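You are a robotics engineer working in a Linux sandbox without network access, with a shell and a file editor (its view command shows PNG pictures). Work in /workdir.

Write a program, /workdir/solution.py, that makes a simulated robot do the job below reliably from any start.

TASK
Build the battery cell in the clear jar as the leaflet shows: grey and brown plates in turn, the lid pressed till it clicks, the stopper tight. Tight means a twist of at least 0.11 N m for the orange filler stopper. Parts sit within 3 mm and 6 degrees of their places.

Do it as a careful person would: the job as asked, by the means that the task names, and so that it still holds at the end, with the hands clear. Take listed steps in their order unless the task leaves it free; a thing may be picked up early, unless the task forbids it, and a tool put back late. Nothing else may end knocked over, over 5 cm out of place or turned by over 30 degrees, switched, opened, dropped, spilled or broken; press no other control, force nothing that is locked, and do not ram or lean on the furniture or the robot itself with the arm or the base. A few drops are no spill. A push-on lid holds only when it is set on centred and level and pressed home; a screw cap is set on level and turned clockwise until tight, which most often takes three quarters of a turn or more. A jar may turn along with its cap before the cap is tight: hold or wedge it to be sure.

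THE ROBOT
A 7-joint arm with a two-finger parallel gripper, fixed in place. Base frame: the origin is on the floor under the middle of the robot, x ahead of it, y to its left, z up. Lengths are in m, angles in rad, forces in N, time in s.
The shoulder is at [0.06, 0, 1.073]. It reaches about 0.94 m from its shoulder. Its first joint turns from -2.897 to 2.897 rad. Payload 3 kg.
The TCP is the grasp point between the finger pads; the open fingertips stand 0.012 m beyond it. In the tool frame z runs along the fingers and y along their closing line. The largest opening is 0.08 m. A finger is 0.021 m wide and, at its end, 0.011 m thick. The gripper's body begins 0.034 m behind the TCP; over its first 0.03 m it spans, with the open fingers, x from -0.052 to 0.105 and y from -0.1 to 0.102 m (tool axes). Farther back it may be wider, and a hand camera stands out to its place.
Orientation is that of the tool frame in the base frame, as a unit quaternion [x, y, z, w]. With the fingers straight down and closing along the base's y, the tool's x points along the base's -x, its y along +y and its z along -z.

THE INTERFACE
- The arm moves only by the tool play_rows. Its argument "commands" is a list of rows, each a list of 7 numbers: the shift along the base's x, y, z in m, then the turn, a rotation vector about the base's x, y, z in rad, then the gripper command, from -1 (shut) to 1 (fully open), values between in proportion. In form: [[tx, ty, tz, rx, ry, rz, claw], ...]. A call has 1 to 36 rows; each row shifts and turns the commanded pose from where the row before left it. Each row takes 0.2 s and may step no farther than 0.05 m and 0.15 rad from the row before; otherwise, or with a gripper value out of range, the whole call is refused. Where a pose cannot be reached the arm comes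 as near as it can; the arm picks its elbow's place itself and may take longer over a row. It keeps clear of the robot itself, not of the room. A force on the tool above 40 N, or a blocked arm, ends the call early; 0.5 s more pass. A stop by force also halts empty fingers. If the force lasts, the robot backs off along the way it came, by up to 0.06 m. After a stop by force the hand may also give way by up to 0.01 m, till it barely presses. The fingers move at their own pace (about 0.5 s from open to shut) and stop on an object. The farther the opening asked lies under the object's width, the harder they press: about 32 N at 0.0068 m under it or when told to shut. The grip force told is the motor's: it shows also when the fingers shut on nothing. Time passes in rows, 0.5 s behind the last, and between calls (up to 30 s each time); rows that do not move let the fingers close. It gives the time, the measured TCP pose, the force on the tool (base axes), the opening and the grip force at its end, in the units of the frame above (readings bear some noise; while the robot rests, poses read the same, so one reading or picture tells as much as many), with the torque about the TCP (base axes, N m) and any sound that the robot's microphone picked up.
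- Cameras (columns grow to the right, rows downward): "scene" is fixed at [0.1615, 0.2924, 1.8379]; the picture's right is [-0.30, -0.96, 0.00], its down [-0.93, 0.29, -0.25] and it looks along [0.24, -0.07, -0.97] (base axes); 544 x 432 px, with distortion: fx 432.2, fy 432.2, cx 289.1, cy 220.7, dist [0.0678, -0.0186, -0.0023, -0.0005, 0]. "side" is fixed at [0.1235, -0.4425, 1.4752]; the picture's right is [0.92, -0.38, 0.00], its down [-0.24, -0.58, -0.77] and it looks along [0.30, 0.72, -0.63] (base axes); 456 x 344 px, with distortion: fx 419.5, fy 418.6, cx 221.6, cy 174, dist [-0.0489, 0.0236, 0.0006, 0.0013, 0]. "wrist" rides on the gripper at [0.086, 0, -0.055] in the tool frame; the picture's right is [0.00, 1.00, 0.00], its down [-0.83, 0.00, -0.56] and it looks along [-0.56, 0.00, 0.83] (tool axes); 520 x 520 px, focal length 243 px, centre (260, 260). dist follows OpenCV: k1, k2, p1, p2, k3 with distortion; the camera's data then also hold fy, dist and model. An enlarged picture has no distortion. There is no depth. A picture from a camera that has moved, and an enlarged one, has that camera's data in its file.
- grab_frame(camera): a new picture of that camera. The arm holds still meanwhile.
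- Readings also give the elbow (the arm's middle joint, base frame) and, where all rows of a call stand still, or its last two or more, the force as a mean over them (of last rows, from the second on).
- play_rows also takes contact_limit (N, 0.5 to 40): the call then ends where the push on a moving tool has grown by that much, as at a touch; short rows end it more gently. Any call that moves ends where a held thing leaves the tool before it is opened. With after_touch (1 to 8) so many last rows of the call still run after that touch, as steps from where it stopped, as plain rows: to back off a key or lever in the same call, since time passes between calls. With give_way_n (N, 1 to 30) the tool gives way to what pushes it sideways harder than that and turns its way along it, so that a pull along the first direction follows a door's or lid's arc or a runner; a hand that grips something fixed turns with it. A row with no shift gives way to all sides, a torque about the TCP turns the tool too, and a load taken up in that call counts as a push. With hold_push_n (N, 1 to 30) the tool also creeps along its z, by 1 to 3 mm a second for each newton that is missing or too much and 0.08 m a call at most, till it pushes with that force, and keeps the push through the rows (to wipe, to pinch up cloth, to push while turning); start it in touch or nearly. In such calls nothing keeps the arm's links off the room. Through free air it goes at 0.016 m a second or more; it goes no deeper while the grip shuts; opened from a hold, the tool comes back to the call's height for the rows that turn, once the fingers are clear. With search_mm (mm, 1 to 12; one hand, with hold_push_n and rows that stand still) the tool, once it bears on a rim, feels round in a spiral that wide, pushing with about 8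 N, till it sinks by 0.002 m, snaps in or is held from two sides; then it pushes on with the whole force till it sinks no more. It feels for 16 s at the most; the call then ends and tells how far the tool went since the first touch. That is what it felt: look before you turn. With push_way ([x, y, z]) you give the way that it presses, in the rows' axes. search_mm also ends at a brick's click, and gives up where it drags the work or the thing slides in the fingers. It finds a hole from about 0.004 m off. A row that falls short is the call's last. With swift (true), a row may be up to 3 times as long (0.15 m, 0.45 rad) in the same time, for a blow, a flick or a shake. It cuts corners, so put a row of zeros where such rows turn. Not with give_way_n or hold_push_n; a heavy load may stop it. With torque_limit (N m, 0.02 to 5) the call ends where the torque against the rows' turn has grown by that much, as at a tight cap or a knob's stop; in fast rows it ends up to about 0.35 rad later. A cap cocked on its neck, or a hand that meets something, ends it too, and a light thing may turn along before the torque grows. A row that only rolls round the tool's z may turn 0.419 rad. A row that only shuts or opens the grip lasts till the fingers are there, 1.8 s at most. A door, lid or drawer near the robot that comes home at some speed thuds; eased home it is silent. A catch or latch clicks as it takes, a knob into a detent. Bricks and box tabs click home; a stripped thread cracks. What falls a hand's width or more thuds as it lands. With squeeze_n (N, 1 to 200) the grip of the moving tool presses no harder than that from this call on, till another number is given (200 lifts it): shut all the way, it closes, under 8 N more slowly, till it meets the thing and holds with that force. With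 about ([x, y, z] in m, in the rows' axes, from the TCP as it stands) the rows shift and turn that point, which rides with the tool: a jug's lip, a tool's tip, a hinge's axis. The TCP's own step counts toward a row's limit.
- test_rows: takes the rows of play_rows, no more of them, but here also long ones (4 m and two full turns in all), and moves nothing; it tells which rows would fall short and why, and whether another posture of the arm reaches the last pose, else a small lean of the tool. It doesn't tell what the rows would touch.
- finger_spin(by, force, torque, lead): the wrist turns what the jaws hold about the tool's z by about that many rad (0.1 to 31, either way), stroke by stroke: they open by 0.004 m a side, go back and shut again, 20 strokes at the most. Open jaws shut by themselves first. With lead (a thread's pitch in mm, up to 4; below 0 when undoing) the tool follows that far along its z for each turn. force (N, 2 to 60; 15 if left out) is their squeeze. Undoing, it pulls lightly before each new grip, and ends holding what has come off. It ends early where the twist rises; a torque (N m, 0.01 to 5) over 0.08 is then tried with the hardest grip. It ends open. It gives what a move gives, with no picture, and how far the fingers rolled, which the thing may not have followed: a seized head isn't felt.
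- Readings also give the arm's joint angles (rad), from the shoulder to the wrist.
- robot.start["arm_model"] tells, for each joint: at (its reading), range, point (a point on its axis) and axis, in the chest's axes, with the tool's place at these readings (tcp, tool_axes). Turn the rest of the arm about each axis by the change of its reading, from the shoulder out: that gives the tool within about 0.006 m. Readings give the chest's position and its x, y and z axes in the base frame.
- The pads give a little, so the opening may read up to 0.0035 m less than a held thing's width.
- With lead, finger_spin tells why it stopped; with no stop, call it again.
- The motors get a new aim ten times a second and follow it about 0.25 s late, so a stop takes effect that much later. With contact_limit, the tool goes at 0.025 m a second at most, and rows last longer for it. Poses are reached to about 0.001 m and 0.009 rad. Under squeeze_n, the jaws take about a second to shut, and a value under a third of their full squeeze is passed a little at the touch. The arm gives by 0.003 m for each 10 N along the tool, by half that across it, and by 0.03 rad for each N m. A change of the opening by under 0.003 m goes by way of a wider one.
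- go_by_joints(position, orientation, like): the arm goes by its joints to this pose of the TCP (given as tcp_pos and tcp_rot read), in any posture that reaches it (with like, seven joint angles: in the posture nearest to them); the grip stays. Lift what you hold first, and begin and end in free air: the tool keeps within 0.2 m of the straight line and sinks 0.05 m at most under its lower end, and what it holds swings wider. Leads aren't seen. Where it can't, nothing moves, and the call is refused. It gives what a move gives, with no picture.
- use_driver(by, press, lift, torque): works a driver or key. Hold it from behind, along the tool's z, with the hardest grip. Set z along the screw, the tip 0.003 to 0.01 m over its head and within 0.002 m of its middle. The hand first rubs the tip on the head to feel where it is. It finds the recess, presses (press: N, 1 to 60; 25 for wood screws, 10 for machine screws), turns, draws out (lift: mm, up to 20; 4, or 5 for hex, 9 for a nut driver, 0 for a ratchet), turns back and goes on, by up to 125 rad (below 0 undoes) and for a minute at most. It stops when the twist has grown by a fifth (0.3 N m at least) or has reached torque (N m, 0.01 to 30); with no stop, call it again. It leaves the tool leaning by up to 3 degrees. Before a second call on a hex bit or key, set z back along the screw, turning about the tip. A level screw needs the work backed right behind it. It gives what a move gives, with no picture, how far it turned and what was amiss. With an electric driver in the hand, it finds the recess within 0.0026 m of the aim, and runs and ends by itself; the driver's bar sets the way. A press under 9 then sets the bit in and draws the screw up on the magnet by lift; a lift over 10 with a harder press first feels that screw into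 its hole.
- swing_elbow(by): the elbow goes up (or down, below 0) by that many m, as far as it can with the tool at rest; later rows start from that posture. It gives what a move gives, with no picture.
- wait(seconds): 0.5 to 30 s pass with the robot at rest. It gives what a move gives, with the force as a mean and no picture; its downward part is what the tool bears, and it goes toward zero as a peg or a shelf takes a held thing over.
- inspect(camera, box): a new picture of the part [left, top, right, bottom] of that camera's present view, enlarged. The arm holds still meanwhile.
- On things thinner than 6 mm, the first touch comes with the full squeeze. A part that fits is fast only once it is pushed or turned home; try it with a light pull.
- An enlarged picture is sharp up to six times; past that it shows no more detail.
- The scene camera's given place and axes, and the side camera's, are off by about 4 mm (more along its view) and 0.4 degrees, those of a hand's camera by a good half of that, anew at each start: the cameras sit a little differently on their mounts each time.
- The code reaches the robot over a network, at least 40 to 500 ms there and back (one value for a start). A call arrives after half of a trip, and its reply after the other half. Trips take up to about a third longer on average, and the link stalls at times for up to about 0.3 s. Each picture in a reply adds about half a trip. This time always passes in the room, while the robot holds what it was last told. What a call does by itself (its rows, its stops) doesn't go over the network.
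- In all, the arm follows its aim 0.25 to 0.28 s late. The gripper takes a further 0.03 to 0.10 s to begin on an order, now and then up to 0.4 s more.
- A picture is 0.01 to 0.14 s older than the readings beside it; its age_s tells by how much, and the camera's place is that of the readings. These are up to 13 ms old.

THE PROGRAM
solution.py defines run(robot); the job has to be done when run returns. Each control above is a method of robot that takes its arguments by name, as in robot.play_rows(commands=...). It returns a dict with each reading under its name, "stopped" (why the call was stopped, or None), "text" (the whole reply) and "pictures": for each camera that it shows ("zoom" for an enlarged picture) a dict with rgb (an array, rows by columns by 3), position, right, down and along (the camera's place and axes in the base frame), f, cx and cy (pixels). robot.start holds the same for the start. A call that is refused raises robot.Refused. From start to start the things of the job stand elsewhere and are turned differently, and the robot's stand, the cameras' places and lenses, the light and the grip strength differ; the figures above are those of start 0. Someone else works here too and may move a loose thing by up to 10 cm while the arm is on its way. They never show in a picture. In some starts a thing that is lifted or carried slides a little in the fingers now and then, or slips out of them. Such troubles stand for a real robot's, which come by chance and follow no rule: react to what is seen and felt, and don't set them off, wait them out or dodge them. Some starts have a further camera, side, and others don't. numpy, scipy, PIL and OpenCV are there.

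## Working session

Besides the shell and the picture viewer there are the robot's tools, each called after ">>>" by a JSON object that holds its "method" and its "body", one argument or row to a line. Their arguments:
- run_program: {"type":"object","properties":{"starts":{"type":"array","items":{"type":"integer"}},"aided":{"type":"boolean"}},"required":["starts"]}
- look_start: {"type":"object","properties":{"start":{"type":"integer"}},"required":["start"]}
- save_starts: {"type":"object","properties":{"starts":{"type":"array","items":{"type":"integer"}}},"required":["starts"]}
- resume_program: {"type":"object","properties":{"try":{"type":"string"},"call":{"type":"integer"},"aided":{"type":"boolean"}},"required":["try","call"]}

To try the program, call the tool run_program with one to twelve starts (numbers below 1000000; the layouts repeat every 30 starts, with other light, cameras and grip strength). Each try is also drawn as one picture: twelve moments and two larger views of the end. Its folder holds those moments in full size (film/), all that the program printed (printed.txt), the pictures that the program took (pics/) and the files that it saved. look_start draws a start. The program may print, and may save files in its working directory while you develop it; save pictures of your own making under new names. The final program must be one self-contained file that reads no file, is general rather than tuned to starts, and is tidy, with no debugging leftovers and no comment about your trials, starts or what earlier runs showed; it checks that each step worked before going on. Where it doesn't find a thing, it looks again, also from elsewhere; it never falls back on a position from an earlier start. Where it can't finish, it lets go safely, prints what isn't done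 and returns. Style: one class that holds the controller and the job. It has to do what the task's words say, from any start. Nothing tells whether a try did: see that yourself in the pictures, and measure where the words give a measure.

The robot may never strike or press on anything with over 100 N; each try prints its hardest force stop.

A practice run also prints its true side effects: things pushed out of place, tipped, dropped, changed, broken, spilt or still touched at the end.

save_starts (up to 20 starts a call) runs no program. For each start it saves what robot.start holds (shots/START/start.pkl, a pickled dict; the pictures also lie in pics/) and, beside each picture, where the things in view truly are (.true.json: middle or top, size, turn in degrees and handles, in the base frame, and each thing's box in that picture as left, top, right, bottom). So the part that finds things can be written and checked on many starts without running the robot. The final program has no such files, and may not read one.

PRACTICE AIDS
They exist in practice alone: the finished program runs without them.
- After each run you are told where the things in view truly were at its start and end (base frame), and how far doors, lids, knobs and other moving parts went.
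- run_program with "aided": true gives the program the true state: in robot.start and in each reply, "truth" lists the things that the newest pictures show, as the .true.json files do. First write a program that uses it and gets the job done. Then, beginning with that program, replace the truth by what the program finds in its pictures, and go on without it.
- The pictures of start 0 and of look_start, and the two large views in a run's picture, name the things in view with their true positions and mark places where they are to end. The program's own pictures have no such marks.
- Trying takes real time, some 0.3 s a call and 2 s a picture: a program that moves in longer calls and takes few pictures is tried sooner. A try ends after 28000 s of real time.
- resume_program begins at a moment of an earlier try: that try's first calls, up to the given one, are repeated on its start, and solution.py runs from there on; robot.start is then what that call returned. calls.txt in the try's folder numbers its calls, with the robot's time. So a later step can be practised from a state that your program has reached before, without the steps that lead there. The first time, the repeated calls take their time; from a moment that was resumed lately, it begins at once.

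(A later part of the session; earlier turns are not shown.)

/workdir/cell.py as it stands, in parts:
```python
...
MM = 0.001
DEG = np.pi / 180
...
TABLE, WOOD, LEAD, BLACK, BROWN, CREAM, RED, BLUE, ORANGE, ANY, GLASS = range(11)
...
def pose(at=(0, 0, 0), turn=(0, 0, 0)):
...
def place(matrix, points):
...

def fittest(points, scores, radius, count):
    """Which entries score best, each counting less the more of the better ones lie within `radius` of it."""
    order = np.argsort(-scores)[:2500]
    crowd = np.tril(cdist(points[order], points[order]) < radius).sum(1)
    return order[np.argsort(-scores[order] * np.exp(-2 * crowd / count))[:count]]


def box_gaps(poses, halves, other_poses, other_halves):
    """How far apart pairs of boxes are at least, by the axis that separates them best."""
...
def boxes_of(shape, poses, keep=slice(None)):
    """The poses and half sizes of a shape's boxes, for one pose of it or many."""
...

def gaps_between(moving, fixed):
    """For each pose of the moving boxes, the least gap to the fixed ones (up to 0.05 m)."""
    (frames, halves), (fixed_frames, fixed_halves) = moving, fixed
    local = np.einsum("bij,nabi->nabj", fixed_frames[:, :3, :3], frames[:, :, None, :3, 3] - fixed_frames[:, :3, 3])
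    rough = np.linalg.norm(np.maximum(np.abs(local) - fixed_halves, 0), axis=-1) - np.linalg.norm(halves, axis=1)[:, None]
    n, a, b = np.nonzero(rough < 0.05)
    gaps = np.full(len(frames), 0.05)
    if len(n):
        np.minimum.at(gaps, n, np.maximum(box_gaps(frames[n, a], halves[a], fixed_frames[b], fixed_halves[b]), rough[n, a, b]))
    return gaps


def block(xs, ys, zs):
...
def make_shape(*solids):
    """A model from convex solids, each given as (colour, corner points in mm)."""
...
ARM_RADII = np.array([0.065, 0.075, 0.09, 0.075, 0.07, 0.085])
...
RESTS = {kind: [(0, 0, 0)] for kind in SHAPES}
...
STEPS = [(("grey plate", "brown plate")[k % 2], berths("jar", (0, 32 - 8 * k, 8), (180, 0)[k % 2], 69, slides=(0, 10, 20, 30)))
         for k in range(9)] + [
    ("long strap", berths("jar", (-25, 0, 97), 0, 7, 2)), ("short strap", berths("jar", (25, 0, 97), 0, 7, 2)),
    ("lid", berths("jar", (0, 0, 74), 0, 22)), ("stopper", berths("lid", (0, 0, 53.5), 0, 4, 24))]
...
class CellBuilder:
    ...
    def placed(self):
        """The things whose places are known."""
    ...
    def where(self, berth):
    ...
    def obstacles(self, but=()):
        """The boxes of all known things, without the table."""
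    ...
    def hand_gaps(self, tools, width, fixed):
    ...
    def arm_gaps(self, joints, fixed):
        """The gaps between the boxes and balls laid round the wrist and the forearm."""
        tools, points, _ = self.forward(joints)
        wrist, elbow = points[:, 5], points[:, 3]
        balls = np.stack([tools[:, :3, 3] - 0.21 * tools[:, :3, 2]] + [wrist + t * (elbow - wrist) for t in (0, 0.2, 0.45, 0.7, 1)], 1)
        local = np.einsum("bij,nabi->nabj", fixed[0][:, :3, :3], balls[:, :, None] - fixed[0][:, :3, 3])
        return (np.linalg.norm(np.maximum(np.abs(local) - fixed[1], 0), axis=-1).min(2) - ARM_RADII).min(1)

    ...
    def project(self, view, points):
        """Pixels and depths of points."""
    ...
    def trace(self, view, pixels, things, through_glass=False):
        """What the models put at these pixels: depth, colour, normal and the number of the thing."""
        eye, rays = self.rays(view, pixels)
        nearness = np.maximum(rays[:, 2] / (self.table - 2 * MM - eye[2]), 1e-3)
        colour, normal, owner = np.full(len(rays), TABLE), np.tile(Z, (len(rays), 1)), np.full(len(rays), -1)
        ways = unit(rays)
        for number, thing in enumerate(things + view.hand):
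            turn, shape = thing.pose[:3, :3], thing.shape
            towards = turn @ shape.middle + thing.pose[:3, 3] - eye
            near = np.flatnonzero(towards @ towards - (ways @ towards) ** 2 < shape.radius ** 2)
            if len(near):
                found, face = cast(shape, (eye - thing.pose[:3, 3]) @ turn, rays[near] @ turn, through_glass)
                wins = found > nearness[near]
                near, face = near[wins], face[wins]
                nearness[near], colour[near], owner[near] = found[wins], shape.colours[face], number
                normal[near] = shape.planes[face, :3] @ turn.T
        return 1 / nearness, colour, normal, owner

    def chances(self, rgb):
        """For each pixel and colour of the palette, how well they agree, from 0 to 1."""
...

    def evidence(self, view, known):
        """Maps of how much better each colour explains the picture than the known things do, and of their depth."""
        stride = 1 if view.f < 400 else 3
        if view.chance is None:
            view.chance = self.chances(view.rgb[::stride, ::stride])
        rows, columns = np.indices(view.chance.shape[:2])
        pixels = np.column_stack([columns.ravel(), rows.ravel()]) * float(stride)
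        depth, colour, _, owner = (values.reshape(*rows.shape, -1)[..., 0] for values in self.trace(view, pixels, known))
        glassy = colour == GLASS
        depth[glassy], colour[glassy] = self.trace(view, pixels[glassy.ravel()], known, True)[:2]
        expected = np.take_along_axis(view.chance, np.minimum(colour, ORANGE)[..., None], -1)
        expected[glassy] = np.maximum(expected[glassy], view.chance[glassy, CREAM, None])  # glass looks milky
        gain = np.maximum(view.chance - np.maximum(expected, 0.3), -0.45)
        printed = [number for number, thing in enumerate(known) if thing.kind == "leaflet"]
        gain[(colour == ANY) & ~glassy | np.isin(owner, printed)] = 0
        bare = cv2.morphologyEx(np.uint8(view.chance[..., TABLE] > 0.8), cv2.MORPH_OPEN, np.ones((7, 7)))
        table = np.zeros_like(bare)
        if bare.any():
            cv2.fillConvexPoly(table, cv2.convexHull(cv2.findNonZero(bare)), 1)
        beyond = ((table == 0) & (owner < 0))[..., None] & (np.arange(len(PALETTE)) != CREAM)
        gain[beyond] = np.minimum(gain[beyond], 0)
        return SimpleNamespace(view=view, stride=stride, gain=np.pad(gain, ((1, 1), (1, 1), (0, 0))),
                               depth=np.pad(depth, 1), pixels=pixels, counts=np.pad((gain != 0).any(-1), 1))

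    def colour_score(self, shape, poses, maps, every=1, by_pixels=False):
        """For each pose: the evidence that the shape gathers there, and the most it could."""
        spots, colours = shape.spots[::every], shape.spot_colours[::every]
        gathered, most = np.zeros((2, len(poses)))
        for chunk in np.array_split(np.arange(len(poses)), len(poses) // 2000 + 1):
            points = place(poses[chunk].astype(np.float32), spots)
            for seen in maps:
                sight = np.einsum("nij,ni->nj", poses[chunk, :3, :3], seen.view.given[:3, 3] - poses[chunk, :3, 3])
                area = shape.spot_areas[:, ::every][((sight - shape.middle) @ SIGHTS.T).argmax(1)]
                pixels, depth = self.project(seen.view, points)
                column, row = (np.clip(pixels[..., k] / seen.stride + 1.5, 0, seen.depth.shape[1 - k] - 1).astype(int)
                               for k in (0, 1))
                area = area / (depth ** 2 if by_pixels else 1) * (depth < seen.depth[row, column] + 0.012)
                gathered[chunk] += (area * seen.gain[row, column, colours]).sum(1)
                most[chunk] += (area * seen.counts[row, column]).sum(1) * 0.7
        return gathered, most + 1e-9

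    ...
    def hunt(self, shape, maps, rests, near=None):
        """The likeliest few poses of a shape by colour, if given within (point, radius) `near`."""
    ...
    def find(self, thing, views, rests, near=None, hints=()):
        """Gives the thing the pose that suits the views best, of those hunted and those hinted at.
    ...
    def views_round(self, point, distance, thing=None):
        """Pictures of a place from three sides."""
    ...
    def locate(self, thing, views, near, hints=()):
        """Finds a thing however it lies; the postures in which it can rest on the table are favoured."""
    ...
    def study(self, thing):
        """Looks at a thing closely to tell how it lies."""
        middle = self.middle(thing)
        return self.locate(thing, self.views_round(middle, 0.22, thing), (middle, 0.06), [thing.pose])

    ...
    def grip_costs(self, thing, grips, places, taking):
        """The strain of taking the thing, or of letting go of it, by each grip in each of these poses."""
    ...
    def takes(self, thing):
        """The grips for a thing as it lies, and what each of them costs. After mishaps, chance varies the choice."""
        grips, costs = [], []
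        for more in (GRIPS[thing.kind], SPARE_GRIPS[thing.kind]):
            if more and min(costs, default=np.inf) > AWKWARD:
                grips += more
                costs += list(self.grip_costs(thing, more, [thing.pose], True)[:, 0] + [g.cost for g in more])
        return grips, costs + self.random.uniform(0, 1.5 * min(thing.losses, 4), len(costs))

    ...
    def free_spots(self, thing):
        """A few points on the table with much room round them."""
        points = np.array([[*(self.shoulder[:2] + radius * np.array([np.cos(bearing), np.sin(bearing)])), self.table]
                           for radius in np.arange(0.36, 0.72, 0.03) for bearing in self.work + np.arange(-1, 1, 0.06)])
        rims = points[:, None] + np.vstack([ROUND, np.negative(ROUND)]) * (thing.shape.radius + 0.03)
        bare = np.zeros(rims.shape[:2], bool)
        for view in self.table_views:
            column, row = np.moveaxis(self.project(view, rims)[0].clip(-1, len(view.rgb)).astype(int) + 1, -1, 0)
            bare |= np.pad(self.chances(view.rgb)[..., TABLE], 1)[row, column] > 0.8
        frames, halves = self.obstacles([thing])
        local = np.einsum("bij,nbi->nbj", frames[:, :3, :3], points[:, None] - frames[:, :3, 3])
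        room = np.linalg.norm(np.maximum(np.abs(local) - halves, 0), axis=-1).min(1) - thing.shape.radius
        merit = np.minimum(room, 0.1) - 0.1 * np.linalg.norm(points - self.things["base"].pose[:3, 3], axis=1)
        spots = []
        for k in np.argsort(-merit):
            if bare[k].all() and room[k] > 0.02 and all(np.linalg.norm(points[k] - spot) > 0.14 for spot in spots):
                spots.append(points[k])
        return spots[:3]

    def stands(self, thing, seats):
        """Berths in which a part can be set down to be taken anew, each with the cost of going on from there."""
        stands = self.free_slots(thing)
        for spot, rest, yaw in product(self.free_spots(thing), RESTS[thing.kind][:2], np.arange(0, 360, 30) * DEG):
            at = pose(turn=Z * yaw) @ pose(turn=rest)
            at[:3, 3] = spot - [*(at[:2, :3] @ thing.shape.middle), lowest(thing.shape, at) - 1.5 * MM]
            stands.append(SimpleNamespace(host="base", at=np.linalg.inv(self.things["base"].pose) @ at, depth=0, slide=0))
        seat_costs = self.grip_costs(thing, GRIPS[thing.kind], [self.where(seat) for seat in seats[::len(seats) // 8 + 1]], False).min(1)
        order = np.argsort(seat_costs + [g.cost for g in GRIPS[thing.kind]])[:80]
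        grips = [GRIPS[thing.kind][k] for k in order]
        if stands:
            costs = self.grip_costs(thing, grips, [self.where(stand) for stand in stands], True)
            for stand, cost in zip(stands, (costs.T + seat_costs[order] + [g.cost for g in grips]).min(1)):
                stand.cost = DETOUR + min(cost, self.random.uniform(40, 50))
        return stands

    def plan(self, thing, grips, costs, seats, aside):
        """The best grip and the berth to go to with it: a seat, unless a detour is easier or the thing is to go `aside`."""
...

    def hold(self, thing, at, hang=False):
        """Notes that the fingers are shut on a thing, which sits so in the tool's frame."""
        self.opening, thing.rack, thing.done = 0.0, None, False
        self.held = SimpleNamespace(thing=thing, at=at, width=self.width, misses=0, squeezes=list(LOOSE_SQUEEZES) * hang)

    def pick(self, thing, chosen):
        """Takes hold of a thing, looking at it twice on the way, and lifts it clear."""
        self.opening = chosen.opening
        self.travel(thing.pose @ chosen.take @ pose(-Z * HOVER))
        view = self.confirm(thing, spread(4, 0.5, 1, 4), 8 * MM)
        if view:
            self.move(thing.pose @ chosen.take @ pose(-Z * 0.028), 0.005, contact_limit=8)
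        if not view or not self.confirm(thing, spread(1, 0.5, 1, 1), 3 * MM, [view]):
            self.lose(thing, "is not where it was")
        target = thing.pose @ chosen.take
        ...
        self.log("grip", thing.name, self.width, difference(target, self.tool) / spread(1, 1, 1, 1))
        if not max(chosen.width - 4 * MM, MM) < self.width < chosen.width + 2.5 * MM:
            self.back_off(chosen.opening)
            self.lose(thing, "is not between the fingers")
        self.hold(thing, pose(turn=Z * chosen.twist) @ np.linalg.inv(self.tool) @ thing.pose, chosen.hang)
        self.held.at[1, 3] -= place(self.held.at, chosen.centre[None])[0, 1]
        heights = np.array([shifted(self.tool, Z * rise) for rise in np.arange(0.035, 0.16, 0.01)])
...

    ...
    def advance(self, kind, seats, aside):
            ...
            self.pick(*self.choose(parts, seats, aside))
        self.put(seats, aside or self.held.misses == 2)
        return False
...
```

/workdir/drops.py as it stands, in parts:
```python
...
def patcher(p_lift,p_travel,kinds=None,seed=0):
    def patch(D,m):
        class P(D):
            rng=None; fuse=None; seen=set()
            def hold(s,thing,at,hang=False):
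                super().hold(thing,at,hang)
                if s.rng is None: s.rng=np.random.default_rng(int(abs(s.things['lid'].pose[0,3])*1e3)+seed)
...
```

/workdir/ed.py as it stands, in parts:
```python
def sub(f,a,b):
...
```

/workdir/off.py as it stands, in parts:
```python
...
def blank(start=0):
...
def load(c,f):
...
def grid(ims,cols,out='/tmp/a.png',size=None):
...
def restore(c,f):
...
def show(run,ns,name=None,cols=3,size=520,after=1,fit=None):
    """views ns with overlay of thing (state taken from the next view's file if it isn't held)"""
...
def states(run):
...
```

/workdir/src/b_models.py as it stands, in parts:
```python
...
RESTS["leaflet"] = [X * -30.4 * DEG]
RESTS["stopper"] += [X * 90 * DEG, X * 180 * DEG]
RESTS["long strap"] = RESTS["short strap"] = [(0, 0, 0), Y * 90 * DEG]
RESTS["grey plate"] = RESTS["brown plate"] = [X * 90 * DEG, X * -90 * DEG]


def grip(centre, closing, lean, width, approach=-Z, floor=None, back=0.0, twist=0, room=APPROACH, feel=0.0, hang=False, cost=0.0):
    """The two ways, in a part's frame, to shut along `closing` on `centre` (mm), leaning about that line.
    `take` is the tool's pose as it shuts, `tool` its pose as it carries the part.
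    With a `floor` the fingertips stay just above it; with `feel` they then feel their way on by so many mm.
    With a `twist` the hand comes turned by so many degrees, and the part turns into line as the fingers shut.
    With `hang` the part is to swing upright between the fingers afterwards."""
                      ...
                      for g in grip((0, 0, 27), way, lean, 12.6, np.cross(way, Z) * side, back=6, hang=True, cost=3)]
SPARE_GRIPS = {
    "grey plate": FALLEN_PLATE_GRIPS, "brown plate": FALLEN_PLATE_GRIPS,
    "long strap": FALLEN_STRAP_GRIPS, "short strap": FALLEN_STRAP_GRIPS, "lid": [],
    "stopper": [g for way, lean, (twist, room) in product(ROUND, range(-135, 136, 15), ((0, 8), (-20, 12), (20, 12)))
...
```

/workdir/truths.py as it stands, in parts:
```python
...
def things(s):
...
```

View /workdir/runs/030_start105/film.png

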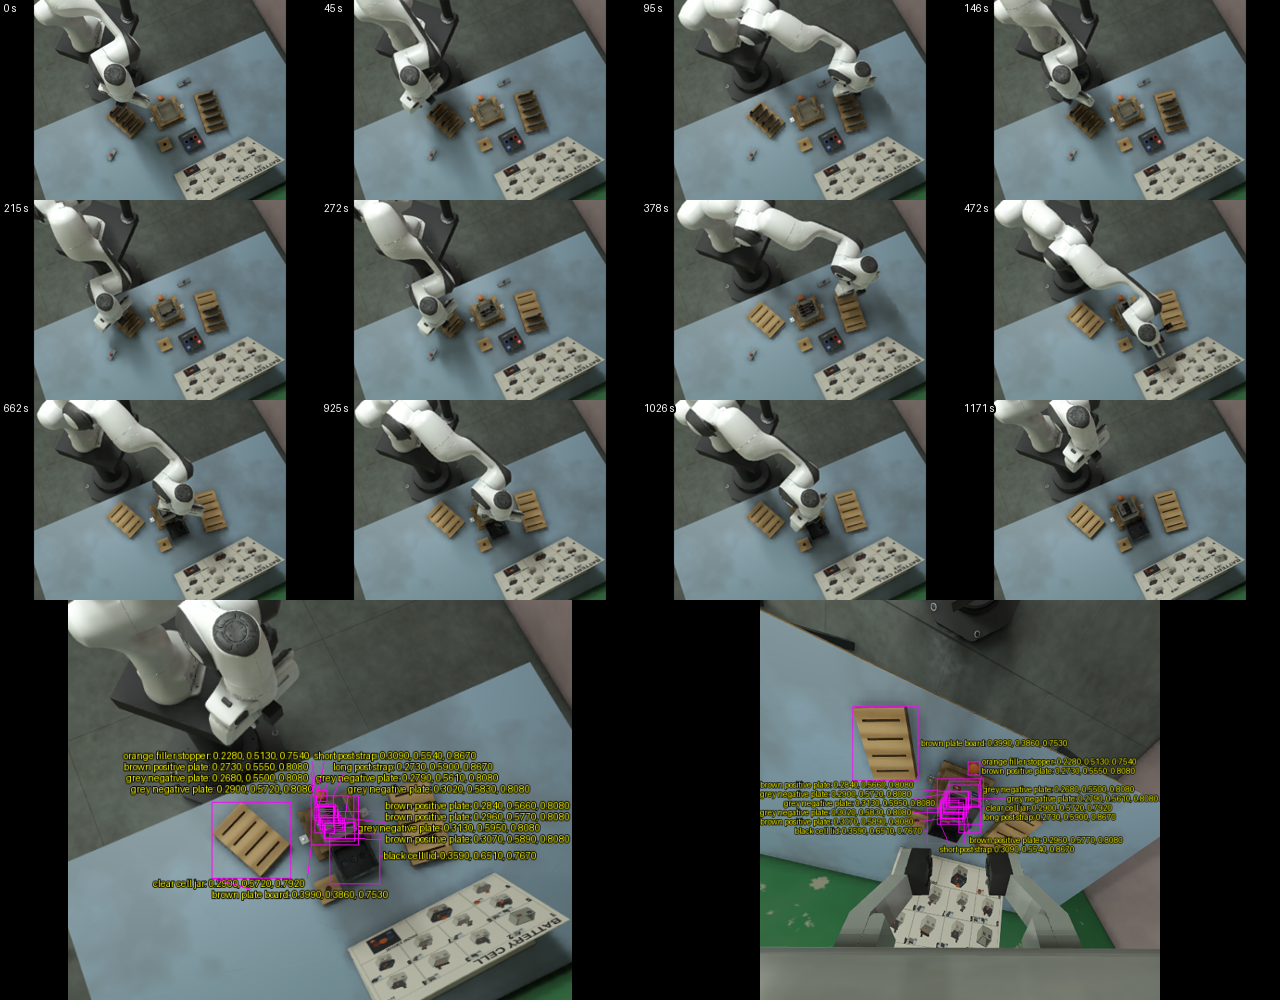

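```bash
cd /workdir
cat > /tmp/t.py <<'E'
from off import *
import resource,time,tracemalloc
c=blank(120)
views=[restore(c,f'runs/030_start120/v{n}.pkl') for n in (76,77,78)]
wide=[load(c,f'runs/030_start120/v{n}.pkl') for n in range(3,9)]
c.table_views=wide
tracemalloc.start()
def m(name,f):
    tracemalloc.reset_peak(); t0=time.time(); r=f(); print(name,round(time.time()-t0,1),'s',round(tracemalloc.get_traced_memory()[1]/1e6),'MB',resource.getrusage(0).ru_maxrss//1000); return r
t=c.things['stopper']
m('evidence',lambda:c.evidence(wide[1],c.placed()))
m('evidence zoom',lambda:c.evidence(views[1],c.placed()))
m('free',lambda:c.free_spots(t))
g,k=m('takes',lambda:c.takes(t))
m('plan',lambda:c.plan(t,g,k,STEPS[-1][1],False))
m('leaflet',lambda:c.find(c.things['leaflet'],wide,RESTS['leaflet']))
m('lid',lambda:c.find(c.things['lid'],wide,None))
E
python3 - < /tmp/t.py 2>&1 | tail
```

```text
evidence 0.3 s 103 MB 246
evidence zoom 0.0 s 21 MB 246
free 0.8 s 92 MB 246
takes 0.1 s 18 MB 246
plan 10.4 s 640 MB 779
leaflet 4.4 s 236 MB 779
lid 6.6 s 236 MB 779
```

```bash
cd /workdir; python3 - <<'E'
from off import *
show('030_start105',[92,93,94,110,111,112],'lid',after=3)
E
```

```text
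(no output)
```

View /tmp/a.png

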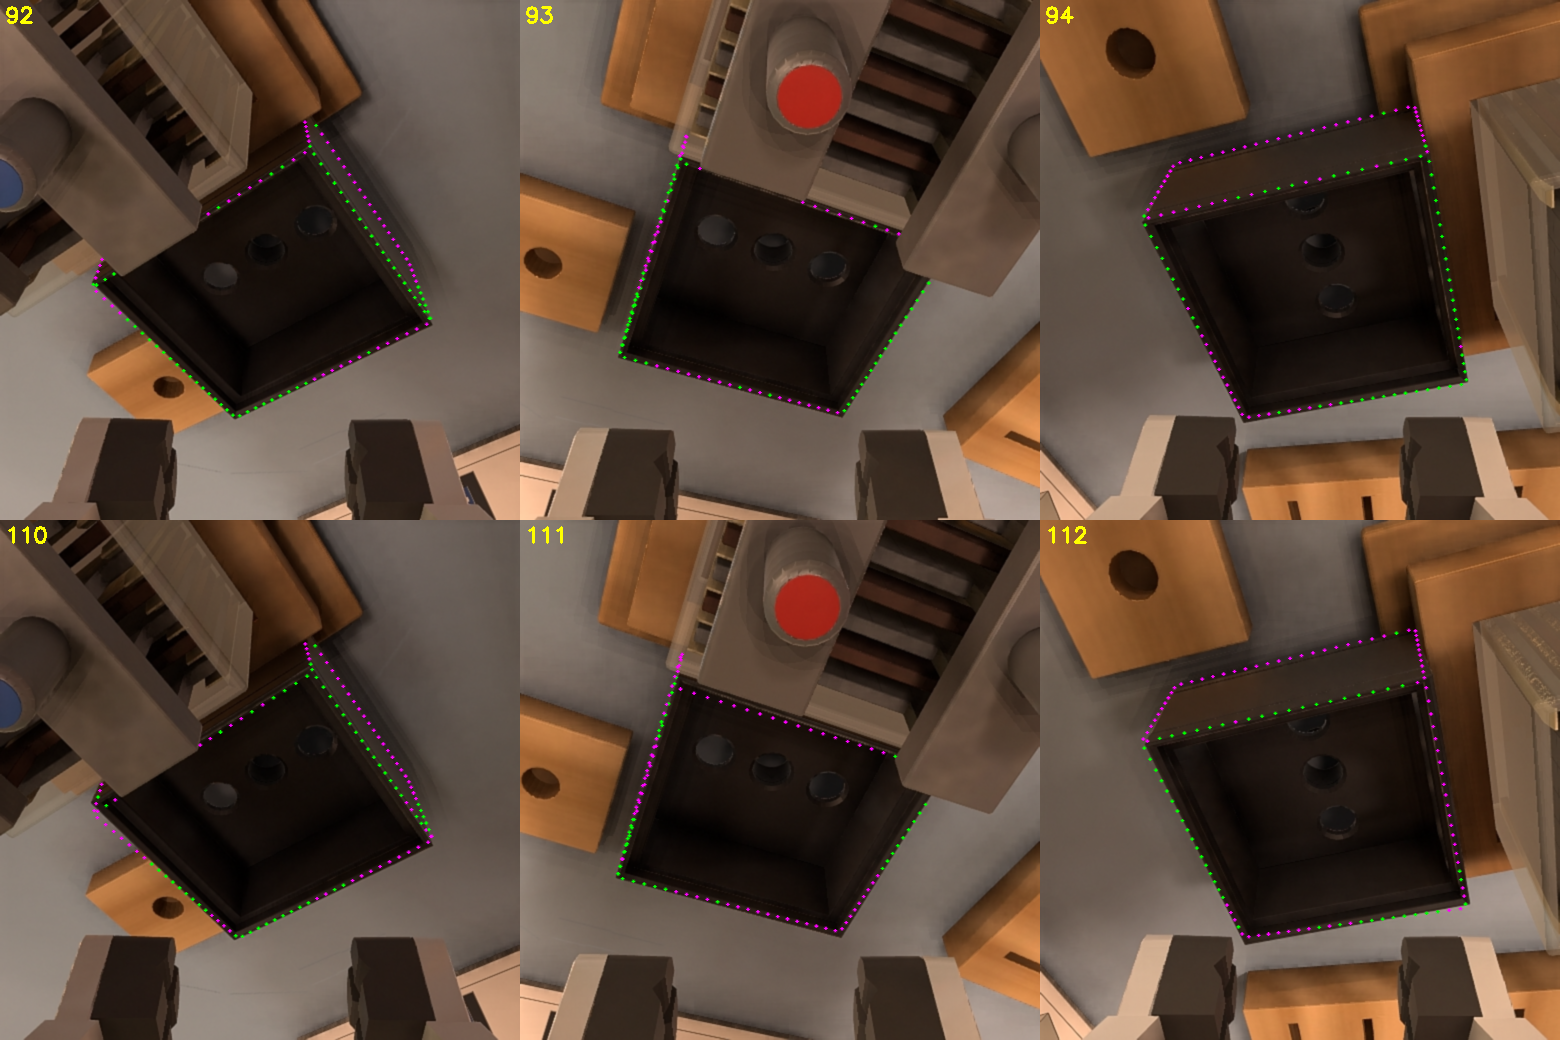

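```bash
cd /workdir; cat > /tmp/e.py <<'E'
from ed import *
sub('a','''    (frames, halves), (fixed_frames, fixed_halves) = moving, fixed
    local = np.einsum("bij,nabi->nabj", fixed_frames[:, :3, :3], frames[:, :, None, :3, 3] - fixed_frames[:, :3, 3])
    rough = np.linalg.norm(np.maximum(np.abs(local) - fixed_halves, 0), axis=-1) - np.linalg.norm(halves, axis=1)[:, None]
    n, a, b = np.nonzero(rough < 0.05)
    gaps = np.full(len(frames), 0.05)
    if len(n):
        np.minimum.at(gaps, n, np.maximum(box_gaps(frames[n, a], halves[a], fixed_frames[b], fixed_halves[b]), rough[n, a, b]))
    return gaps
''','''    (frames, halves), (fixed_frames, fixed_halves) = moving, fixed
    gaps = np.full(len(frames), 0.05)
    for some in batches(np.arange(len(frames)), 100):
        rough = point_gaps(frames[some, :, :3, 3], fixed) - np.linalg.norm(halves, axis=1)[:, None]
        n, a, b = np.nonzero(rough < 0.05)
        exact = box_gaps(frames[some[n], a], halves[a], fixed_frames[b], fixed_halves[b])
        np.minimum.at(gaps, some[n], np.maximum(exact, rough[n, a, b]))
    return gaps
''')
sub('a','''def gaps_between(moving, fixed):''','''def point_gaps(points, boxes):
    """How far each point is from each of the boxes."""
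    frames, halves = boxes
    local = np.tensordot(points, frames[:, :3, :3], (-1, 1)) - np.einsum("bi,bij->bj", frames[:, :3, 3], frames[:, :3, :3])
    return np.linalg.norm(np.maximum(np.abs(local) - halves, 0), axis=-1)


def gaps_between(moving, fixed):''')
sub('a','''def fittest(points''','''def batches(entries, size):
    """The entries in portions, which keep the arrays that are made from them small."""
    return [entries[start:start + size] for start in range(0, len(entries), size)]


def fittest(points''')
sub('c','''        local = np.einsum("bij,nabi->nabj", fixed[0][:, :3, :3], balls[:, :, None] - fixed[0][:, :3, 3])
        return (np.linalg.norm(np.maximum(np.abs(local) - fixed[1], 0), axis=-1).min(2) - ARM_RADII).min(1)''',
'''        return np.concatenate([(point_gaps(some, fixed).min(2) - ARM_RADII).min(1) for some in batches(balls, 500)])''')
sub('f','''        frames, halves = self.obstacles([thing])
        local = np.einsum("bij,nbi->nbj", frames[:, :3, :3], points[:, None] - frames[:, :3, 3])
        room = np.linalg.norm(np.maximum(np.abs(local) - halves, 0), axis=-1).min(1) - thing.shape.radius
''','''        room = point_gaps(points, self.obstacles([thing])).min(1) - thing.shape.radius
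''')
sub('d','''            near = np.flatnonzero(towards @ towards - (ways @ towards) ** 2 < shape.radius ** 2)
            if len(near):
''','''            for near in batches(np.flatnonzero(towards @ towards - (ways @ towards) ** 2 < shape.radius ** 2), 20000):
''')
sub('d','''np.array_split(np.arange(len(poses)), len(poses) // 2000 + 1)''','''batches(np.arange(len(poses)), 1000)''')
E
python3 - < /tmp/e.py;  python3 - < /tmp/t.py 2>&1 | tail
```

```text
evidence 0.4 s 81 MB 221
evidence zoom 0.0 s 19 MB 221
free 0.9 s 92 MB 249
takes 0.1 s 13 MB 249
plan 7.2 s 92 MB 250
leaflet 5.6 s 217 MB 419
lid 6.6 s 222 MB 439
```

```bash
cd /workdir; cat >> /tmp/t.py <<'E'
maps=m('maps',lambda:[c.evidence(v,c.placed()) for v in wide]); print(tracemalloc.get_traced_memory()[0]/1e6)
print({k:(v.dtype,v.nbytes/1e6) for k,v in vars(maps[0]).items() if hasattr(v,'dtype')}, wide[0].chance.nbytes/1e6, wide[0].rgb.nbytes/1e6)
m('hunt',lambda:c.hunt(SHAPES['lid'],maps,None))
E
python3 - < /tmp/t.py 2>&1 | tail -4
```

```text
maps 1.0 s 193 MB 435
159.186048
{'gain': (dtype('float32'), 9.809424), 'depth': (dtype('float64'), 2.179872), 'pixels': (dtype('float64'), 4.3264), 'counts': (dtype('bool'), 0.272484)} 9.7344 3.2448
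hunt 6.4 s 224 MB 436
```

```bash
cd /workdir; grep -n "\.chance\b\|\.pixels\|\.gain" cell.py | cut -c1-190
```

```text
717:        if view.chance is None:
718:            view.chance = self.chances(view.rgb[::stride, ::stride])
719:        rows, columns = np.indices(view.chance.shape[:2])
724:        expected = np.take_along_axis(view.chance, np.minimum(colour, ORANGE)[..., None], -1)
725:        expected[glassy] = np.maximum(expected[glassy], view.chance[glassy, CREAM, None])  # glass looks milky
726:        gain = np.maximum(view.chance - np.maximum(expected, 0.3), -0.45)
729:        bare = cv2.morphologyEx(np.uint8(view.chance[..., TABLE] > 0.8), cv2.MORPH_OPEN, np.ones((7, 7)))
751:                gathered[chunk] += (area * seen.gain[row, column, colours]).sum(1)
771:            weights = np.maximum(cv2.blur(seen.gain[1:-1, 1:-1, colour], (5, 5)), 0).astype(float).ravel() ** 2 + 1e-12
772:            eye, rays = self.rays(seen.view, seen.pixels[self.random.choice(len(weights), len(which), p=weights / weights.sum())])
861:        wood = cv2.erode(seen.gain[1:-1, 1:-1, WOOD], np.ones((2, 2))).ravel() > 0.5
864:        eye, rays = self.rays(view, seen.pixels[wood])
```

```bash
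cd /workdir; cat > /tmp/e.py <<'E'
from ed import *
sub('d','''            view.chance = self.chances(view.rgb[::stride, ::stride])
        rows, columns = np.indices(view.chance.shape[:2])
        pixels = np.column_stack([columns.ravel(), rows.ravel()]) * float(stride)
''','''            view.chance = self.chances(view.rgb[::stride, ::stride]).astype(np.float16)
        chance = view.chance.astype(np.float32)
        rows, columns = np.indices(chance.shape[:2], np.int16)
        pixels = np.column_stack([columns.ravel(), rows.ravel()]) * stride
''')
sub('d','np.take_along_axis(view.chance,','np.take_along_axis(chance,')
sub('d','view.chance[glassy, CREAM, None]','chance[glassy, CREAM, None]')
sub('d','np.maximum(view.chance - np','np.maximum(chance - np')
sub('d','np.uint8(view.chance[..., TABLE]','np.uint8(chance[..., TABLE]')
sub('d','''gain=np.pad(gain, ((1, 1), (1, 1), (0, 0))),
                               depth=np.pad(depth, 1),''','''gain=np.pad(gain.astype(np.float16), ((1, 1), (1, 1), (0, 0))),
                               depth=np.pad(depth.astype(np.float32), 1),''')
sub('d','np.maximum(cv2.blur(seen.gain[1:-1, 1:-1, colour], (5, 5)), 0).astype(float).ravel()','np.maximum(cv2.blur(seen.gain[1:-1, 1:-1, colour].astype(float), (5, 5)), 0).ravel()')
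sub('e','cv2.erode(seen.gain[1:-1, 1:-1, WOOD], np.ones((2, 2))).ravel() > 0.5','cv2.erode(np.uint8(seen.gain[1:-1, 1:-1, WOOD] > 0.5), np.ones((2, 2))).ravel() > 0')
sub('a','''    order = np.argsort(-scores)[:2500]
    crowd = np.tril(cdist(points[order], points[order]) < radius).sum(1)''','''    order = np.argsort(-scores)[:2500]
    crowd = np.tril(np.vstack([cdist(some, points[order]) < radius for some in batches(points[order], 500)])).sum(1)''')
E
python3 - < /tmp/e.py;  python3 - < /tmp/t.py 2>&1 | tail; grep -n "hemmed" runs/030_start102/log.txt runs/028_start72/log.txt | cut -c1-120 | head -8; grep -h "stopper" runs/028_start72/log.txt | grep "plan\|grip" | cut -c1-150
```

```text
evidence zoom 0.0 s 14 MB 221
free 1.0 s 87 MB 233
takes 0.1 s 7 MB 233
plan 7.6 s 87 MB 235
leaflet 5.4 s 143 MB 304
lid 7.5 s 117 MB 304
maps 0.8 s 115 MB 304
74.018171
{'gain': (dtype('float16'), 4.904712), 'depth': (dtype('float32'), 1.089936), 'pixels': (dtype('int16'), 1.0816), 'counts': (dtype('bool'), 0.272484)} 4.8672 3.2448
hunt 5.3 s 110 MB 304
runs/030_start102/log.txt:63:[17|81] hemmed 6.8835 inf
runs/030_start102/log.txt:74:[22|117] hemmed 6.8835 inf
runs/030_start102/log.txt:85:[27|143] hemmed 6.8835 inf
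runs/030_start102/log.txt:96:[32|170] hemmed 6.8835 inf
runs/030_start102/log.txt:107:[37|196] hemmed 6.8835 inf
runs/030_start102/log.txt:118:[42|222] hemmed 6.8835 inf
runs/030_start102/log.txt:129:[47|248] hemmed 6.8835 inf
runs/030_start102/log.txt:140:[52|274] hemmed 6.8835 inf
[80|412] plan stopper 15.86 (0.0286, array([ 0.2, -0.8, -0.5]), 'lid')
[82|441] grip stopper 0.0274 [-1.   0.4  0.8 -0.2  0.1  0.3]
[83|442] plan stopper 8.58 (0.0274, array([ 0.2, -0.9, -0.5]), 'lid')
```

```bash
cd /workdir; cat > /tmp/e.py <<'E'
from ed import *
sub('b','''RESTS["grey plate"] = RESTS["brown plate"] = [X * 90 * DEG, X * -90 * DEG]
''','''RESTS["grey plate"] = RESTS["brown plate"] = [X * 90 * DEG, X * -90 * DEG]
# How a part may be set down to be taken anew. An overturned lid is righted by way of its side.
STANDS = {kind: rests[:2] for kind, rests in RESTS.items()}
STANDS["lid"] += [axis * 90 * DEG for axis in (X, Y, -X, -Y)]
''')
sub('b','''SPARE_GRIPS = {''','''OVERTURNED_LID_GRIPS = [g for wall, lean in product((X, Y, -X, -Y), (0, 25, -25, 35, -35, 45, -45))
                        for g in grip(wall * (46, 43, 0) + np.cross(Z, wall) * lean / 3.5 + 3 * Z, wall, lean, 4.5, Z, cost=3)]
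SPARE_GRIPS = {''')
sub('b','"lid": [],','"lid": OVERTURNED_LID_GRIPS,')
sub('b','and the part turns into line as the fingers shut.','and the part may turn into line as the fingers shut.')
sub('f','RESTS[thing.kind][:2]','STANDS[thing.kind]')
sub('f','''            if more and min(costs''','''            if min(costs''')
sub('f','''< self.width < chosen.width + 2.5 * MM:''','''< self.width < chosen.width + (2.5 + 12 * abs(chosen.twist)) * MM:''')
sub('f','''        self.hold(thing, pose(turn=Z * chosen.twist) @ np.linalg.inv(self.tool) @ thing.pose, chosen.hang)
''','''        askew = chosen.twist != 0 and self.width > chosen.width + MM
        self.hold(thing, pose(turn=Z * (0 if askew else chosen.twist)) @ np.linalg.inv(self.tool) @ thing.pose, chosen.hang, askew)
''')
sub('f','def hold(self, thing, at, hang=False):','def hold(self, thing, at, hang, askew):')
sub('f','width=self.width, misses=0, squeezes','width=self.width, askew=askew, misses=0, squeezes')
sub('f','aside or self.held.misses == 2','aside or self.held.askew or self.held.misses == 2')
sub('e','''        """Looks at a thing closely to tell how it lies."""
        middle = self.middle(thing)
        return self.locate(thing, self.views_round(middle, 0.22, thing), (middle, 0.06), [thing.pose])''',
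'''        """Looks at a thing closely to tell how it lies. The lid is so nearly square that it is tried both ways."""
        middle = self.middle(thing)
        hints = [thing.pose @ pose(turn=Z * turn * DEG) for turn in ((0, 90) if thing.kind == "lid" else (0,))]
        return self.locate(thing, self.views_round(middle, 0.22, thing), (middle, 0.06), hints)''')
E
python3 - < /tmp/e.py; sed -i 's/def hold(s,thing,at,hang=False):/def hold(s,thing,*a):/; s/super().hold(thing,at,hang)/super().hold(thing,*a)/' drops.py
cat > /tmp/t.py <<'E'
from off import *
c=blank(105)
walls=[(BLACK,block((s*48,s*42),(-45,45),(0,41))) for s in (1,-1)]+[(BLACK,block((-48,48),(s*45,s*39),(0,41))) for s in (1,-1)]+[(BLACK,block((-48,48),(-45,45),(37,41)))]
H=make_shape(*walls); fixed=boxes_of(H,np.eye(4))
for g in OVERTURNED_LID_GRIPS[:28]:
    print(g.centre*1e3,g.take[:3,2],[round(1e3*min(c.hand_gaps((g.take@pose(-Z*b))[None],w,fixed)[0] for b in (0,.01,.02,.03)),1) for w in (g.opening,g.release)])
restore(c,'runs/030_start105/v97.pkl'); c.table_views=[load(c,f'runs/030_start105/v{n}.pkl') for n in range(3,9)]
lid=c.things['lid']; lid.pose=pickle.load(open('runs/030_start105/v98.pkl','rb'))['state']['things']['lid'][1]
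print(lid.pose)
import time; t=time.time(); g,k=c.takes(lid); print(np.sort(k)[:20]); c.log=print; G,b=c.plan(lid,g,k,STEPS[-2][1],False); print(c.where(b),b.cost,time.time()-t)
E
python3 - < /tmp/t.py 2>&1 | tail -45
```

```text
[46.  0.  3.] [0. 0. 1.] [np.float64(5.2), np.float64(3.2)]
[46.  0.  3.] [0. 0. 1.] [np.float64(5.2), np.float64(3.2)]
[46.    7.14  3.  ] [ 0.   -0.42  0.91] [np.float64(5.2), np.float64(3.2)]
[46.    7.14  3.  ] [ 0.   -0.42  0.91] [np.float64(5.2), np.float64(3.2)]
[46.   -7.14  3.  ] [0.   0.42 0.91] [np.float64(5.2), np.float64(3.2)]
[46.   -7.14  3.  ] [0.   0.42 0.91] [np.float64(5.2), np.float64(3.2)]
[46. 10.  3.] [ 0.   -0.57  0.82] [np.float64(5.2), np.float64(3.2)]
[46. 10.  3.] [ 0.   -0.57  0.82] [np.float64(5.2), np.float64(3.2)]
[ 46. -10.   3.] [0.   0.57 0.82] [np.float64(5.2), np.float64(3.2)]
[ 46. -10.   3.] [0.   0.57 0.82] [np.float64(5.2), np.float64(3.2)]
[46.   12.86  3.  ] [ 0.   -0.71  0.71] [np.float64(5.2), np.float64(3.2)]
[46.   12.86  3.  ] [ 0.   -0.71  0.71] [np.float64(5.2), np.float64(3.2)]
[ 46.   -12.86   3.  ] [0.   0.71 0.71] [np.float64(5.2), np.float64(3.2)]
[ 46.   -12.86   3.  ] [0.   0.71 0.71] [np.float64(5.2), np.float64(3.2)]
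[ 0. 43.  3.] [0. 0. 1.] [np.float64(5.2), np.float64(3.2)]
[ 0. 43.  3.] [0. 0. 1.] [np.float64(5.2), np.float64(3.2)]
[-7.14 43.    3.  ] [0.42 0.   0.91] [np.float64(5.2), np.float64(3.2)]
[-7.14 43.    3.  ] [0.42 0.   0.91] [np.float64(5.2), np.float64(3.2)]
[ 7.14 43.    3.  ] [-0.42  0.    0.91] [np.float64(5.2), np.float64(3.2)]
[ 7.14 43.    3.  ] [-0.42  0.    0.91] [np.float64(5.2), np.float64(3.2)]
[-10.  43.   3.] [0.57 0.   0.82] [np.float64(5.2), np.float64(3.2)]
[-10.  43.   3.] [0.57 0.   0.82] [np.float64(5.2), np.float64(3.2)]
[10. 43.  3.] [-0.57  0.    0.82] [np.float64(5.2), np.float64(3.2)]
[10. 43.  3.] [-0.57  0.    0.82] [np.float64(5.2), np.float64(3.2)]
[-12.86  43.     3.  ] [0.71 0.   0.71] [np.float64(5.2), np.float64(3.2)]
[-12.86  43.     3.  ] [0.71 0.   0.71] [np.float64(5.2), np.float64(3.2)]
[12.86 43.    3.  ] [-0.71  0.    0.71] [np.float64(5.2), np.float64(3.2)]
[12.86 43.    3.  ] [-0.71  0.    0.71] [np.float64(5.2), np.float64(3.2)]
[[ 0.73 -0.62 -0.29  0.37]
 [-0.68 -0.69 -0.23  0.66]
 [-0.05  0.37 -0.93  0.79]
 [ 0.    0.    0.    1.  ]]
[4.29 4.36 6.95  inf  inf  inf  inf  inf  inf  inf  inf  inf  inf  inf  inf  inf  inf  inf  inf  inf]
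plan lid inf None
Traceback (most recent call last):
  File "<stdin>", line 10, in <module>
  File "/workdir/cell.py", line 400, in where
    return self.things[berth.host].pose @ berth.at
                       ^^^^^^^^^^
AttributeError: 'NoneType' object has no attribute 'host'
```

```bash
cd /workdir; cat > /tmp/e.py <<'E'
from ed import *
sub('b','''RESTS["stopper"] += [X * 90 * DEG, X * 180 * DEG]
''','''RESTS["stopper"] += [X * 90 * DEG, X * 180 * DEG]
RESTS["lid"] += [X * 180 * DEG]
''')
sub('b','''STANDS["lid"] += [axis * 90 * DEG for axis in (X, Y, -X, -Y)]''','''STANDS["lid"] = [axis * 90 * DEG for axis in (0 * X, X, Y, -X, -Y)]''')
E
python3 - < /tmp/e.py
cat > /tmp/t.py <<'E'
from off import *
import time
c=blank(105)
for n in (92,98,104,110,116,122):
    views=[restore(c,f'runs/030_start105/v{k}.pkl') for k in (n,n+1,n+2)]; c.table_views=[load(c,f'runs/030_start105/v{k}.pkl') for k in range(3,9)]
    lid=c.things['lid']; 
    if lid.pose is None: continue
    m=c.middle(lid); ok=c.locate(lid,views,(m,.06),[lid.pose,lid.pose@pose(turn=Z*90*DEG)])
    print(n,ok,ok and (c.middle(lid)*1e3,lid.pose[:3,2],np.arctan2(*lid.pose[1::-1,0])/DEG))
    if ok and n<100:
        t=time.time(); g,k=c.takes(lid); print(np.sort(k)[:20]); G,b=c.plan(lid,g,k,STEPS[-2][1],False); print(G and (G.centre,c.where(b)[:3,2:].T,b.cost,time.time()-t))
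E
python3 - < /tmp/t.py 2>&1 | tail -45; cat sv.py
```

```text
92 True (array([359.08, 651.07, 766.76]), array([-0.  , -0.01, -1.  ]), np.float64(-45.159728788630055))
[4.8  4.91 5.54 6.28  inf  inf  inf  inf  inf  inf  inf  inf  inf  inf  inf  inf  inf  inf  inf  inf]
None
98 True (array([358.98, 651.26, 766.49]), array([ 0., -0., -1.]), np.float64(134.88512411323575))
[4.94 5.04  inf  inf  inf  inf  inf  inf  inf  inf  inf  inf  inf  inf  inf  inf  inf  inf  inf  inf]
None
104 True (array([354.86, 651.26, 766.65]), array([-0.,  0., -1.]), np.float64(-135.001368882802))
110 True (array([358.85, 651.13, 766.62]), array([ 0.  , -0.01, -1.  ]), np.float64(134.79287857819017))
116 True (array([358.92, 651.19, 766.65]), array([ 0., -0., -1.]), np.float64(134.78676080426357))
122 True (array([358.97, 651.16, 766.83]), array([-0.01, -0.01, -1.  ]), np.float64(134.78257461648582))
from off import *
import truths,time,sys
def resurvey(run,verbose=False,seed=0):
    s=int(re.findall(r'start(\d+)',run)[0]); c=blank(s); c.random=np.random.default_rng(seed)
    if verbose: c.log=lambda *w: print(*w)
    S=dict(states(run)); n=next(n for n,st in S.items() if 'long strap' in st['things'])
    first=[restore(c,f'runs/{run}/v{k}.pkl') for k in (3,4,5)]; c.things={}; c.learn_table_shade(first[1])
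    outer=[load(c,f'runs/{run}/v{k}.pkl') for k in ((n-3,n-2,n-1) if run<'027' else (6,7,8))]; out=['leaf %.2f'%c.find(c.add('leaflet','leaflet'),first+outer,RESTS['leaflet'])]; L=c.things['leaflet'].pose
    ref=S[n]['things']
    def rep(k,m):
        t=c.things[k]; tr=[u for u in truths.things(s%30) if KIND[u['name']]==k]
        want=np.array(tr[0]['centre']) if tr else None if ref[k][1] is None else place(ref[k][1],t.shape.middle[None])[0]
        out.append(f"{k[:7]} {m:.2f} "+('none' if t.pose is None else '?' if want is None else '%.0f'%(np.linalg.norm((c.middle(t)-want)[:2])*1e3)))
    for k in ('brown rack','grey rack'):
        r=c.add(k,k); r.shape=c.loaded_shape(r,c.slots(r)); rep(k,c.find(r,first,RESTS[k]))
    rep('base',c.find(c.add('base','base'),first,RESTS['base']))
    views=first+outer
    restore(c,f'runs/{run}/v{n-1}.pkl')
    for v in views: v.chance=None
    c.things['leaflet'].pose=L
    for k in ("lid", "stopper", "rest", "short strap", "long strap"): rep(k,c.find(c.add(k,k),views,RESTS[k]))
    print(run,' | '.join(out),flush=True); return c
```

```bash
cd /workdir; cat > /tmp/t.py <<'E'
from off import *
import time
c=blank(105); n=92
views=[restore(c,f'runs/030_start105/v{k}.pkl') for k in (n,n+1,n+2)]; c.table_views=[load(c,f'runs/030_start105/v{k}.pkl') for k in range(3,9)]
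lid=c.things['lid']; m=c.middle(lid); ok=c.locate(lid,views,(m,.06),[lid.pose])
g,k=c.takes(lid)
for i in np.argsort(k)[:5]: print(k[i],g[i].centre,g[i].take[:3,2],g[i].take[:3,1])
print(c.free_spots(lid))
st=c.stands(lid,STEPS[-2][1]); print(len(st)); print(np.array([s.cost for s in st]).reshape(-1,12).round(0))
allg=OVERTURNED_LID_GRIPS[:14]
C=c.grip_costs(lid,allg,[c.where(s) for s in st],False); print(C.reshape(14,-1,5,12).min((1,3)))
E
python3 - < /tmp/t.py 2>&1 | tail -45
```

```text
4.801639301541768 [-0.05  0.    0.  ] [0. 0. 1.] [1. 0. 0.]
4.909439710612466 [0.05 0.   0.  ] [0. 0. 1.] [1. 0. 0.]
5.535623853882813 [ 0.   -0.04  0.  ] [0. 0. 1.] [0. 1. 0.]
6.27797416362436 [ 0.   -0.04  0.  ] [0. 0. 1.] [ 0. -1.  0.]
inf [ 0.01 -0.04  0.  ] [-0.57  0.    0.82] [ 0. -1.  0.]
[]
0
[]
Traceback (most recent call last):
  File "<stdin>", line 11, in <module>
  File "/workdir/cell.py", line 1163, in grip_costs
    costs[which] = self.strain(tools, thing, *gape).reshape(len(which), -1)
                   ~~~~~~~~~~~^^^^^^^^^^^^^^^^^^^^^
  File "/workdir/cell.py", line 1140, in strain
    which = np.flatnonzero(self.hand_gaps(tools, opening, self.table_box()) > 0.3 * MM)
                           ~~~~~~~~~~~~~~^^^^^^^^^^^^^^^^^^^^^^^^^^^^^^^^^^
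  File "/workdir/cell.py", line 469, in hand_gaps
    parts = self.hand_things(tools, width, FINGER_HULL)
  File "/workdir/cell.py", line 456, in hand_things
    places = [tool @ pose(turn=Z * turn) @ pose(Y * width / 2) for turn in (0, np.pi)]
              ~~~~~^~~~~~~~~~~~~~~~~~~~~
ValueError: matmul: Input operand 1 has a mismatch in its core dimension 0, with gufunc signature (n?,k),(k,m?)->(n?,m?) (size 4 is different from 0)
```

```bash
cd /workdir; cat > /tmp/t.py <<'E'
from off import *
ims=[]
for run in ('030_start105','030_start101','030_start108','030_start102'):
    s=int(run[-3:]); c=blank(s); n=max(n for n,st in states(run) if st['held']=='lid'); restore(c,f'runs/{run}/v{n}.pkl'); c.table_views=[load(c,f'runs/{run}/v{k}.pkl') for k in range(3,9)]
    lid=c.things['lid']
    xs,ys=np.meshgrid(np.linspace(1.0,-.4,560),np.linspace(1.0,-1.0,800),indexing='ij'); P=np.stack([xs,ys,0*xs+c.table],-1)
    bare=np.zeros(xs.shape,bool)
    for view in c.table_views:
        col,row=np.moveaxis(c.project(view,P)[0].clip(-1,len(view.rgb)).astype(int)+1,-1,0); bare|=np.pad(c.chances(view.rgb)[...,TABLE],1)[row,col]>.8
    im=np.uint8(bare[...,None]*[200,200,200]).copy()
    px=lambda p:(int((1-p[1])*400),int((1-p[0])*400))
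    for t in c.placed():
        cv2.polylines(im,[cv2.convexHull(np.array([px(p) for p in place(t.pose,t.shape.corners)]))],True,(0,0,255))
    for r in np.arange(.36,.72,.03):
        for b in c.work+np.arange(-1,1,.06): cv2.circle(im,px(c.shoulder[:2]+r*np.array([np.cos(b),np.sin(b)])),1,(0,160,0),-1)
    for k,col in (('lid',(255,0,0)),('stopper',(0,128,255)),('grey plate 1',(255,0,255))):
        for p in c.free_spots(c.things[k]): cv2.circle(im,px(p),int(c.things[k].shape.radius*400),col,2)
    ims.append(im)
grid(ims,2)
E
python3 - < /tmp/t.py 2>&1 | tail -45
```

```text
(no output)
```

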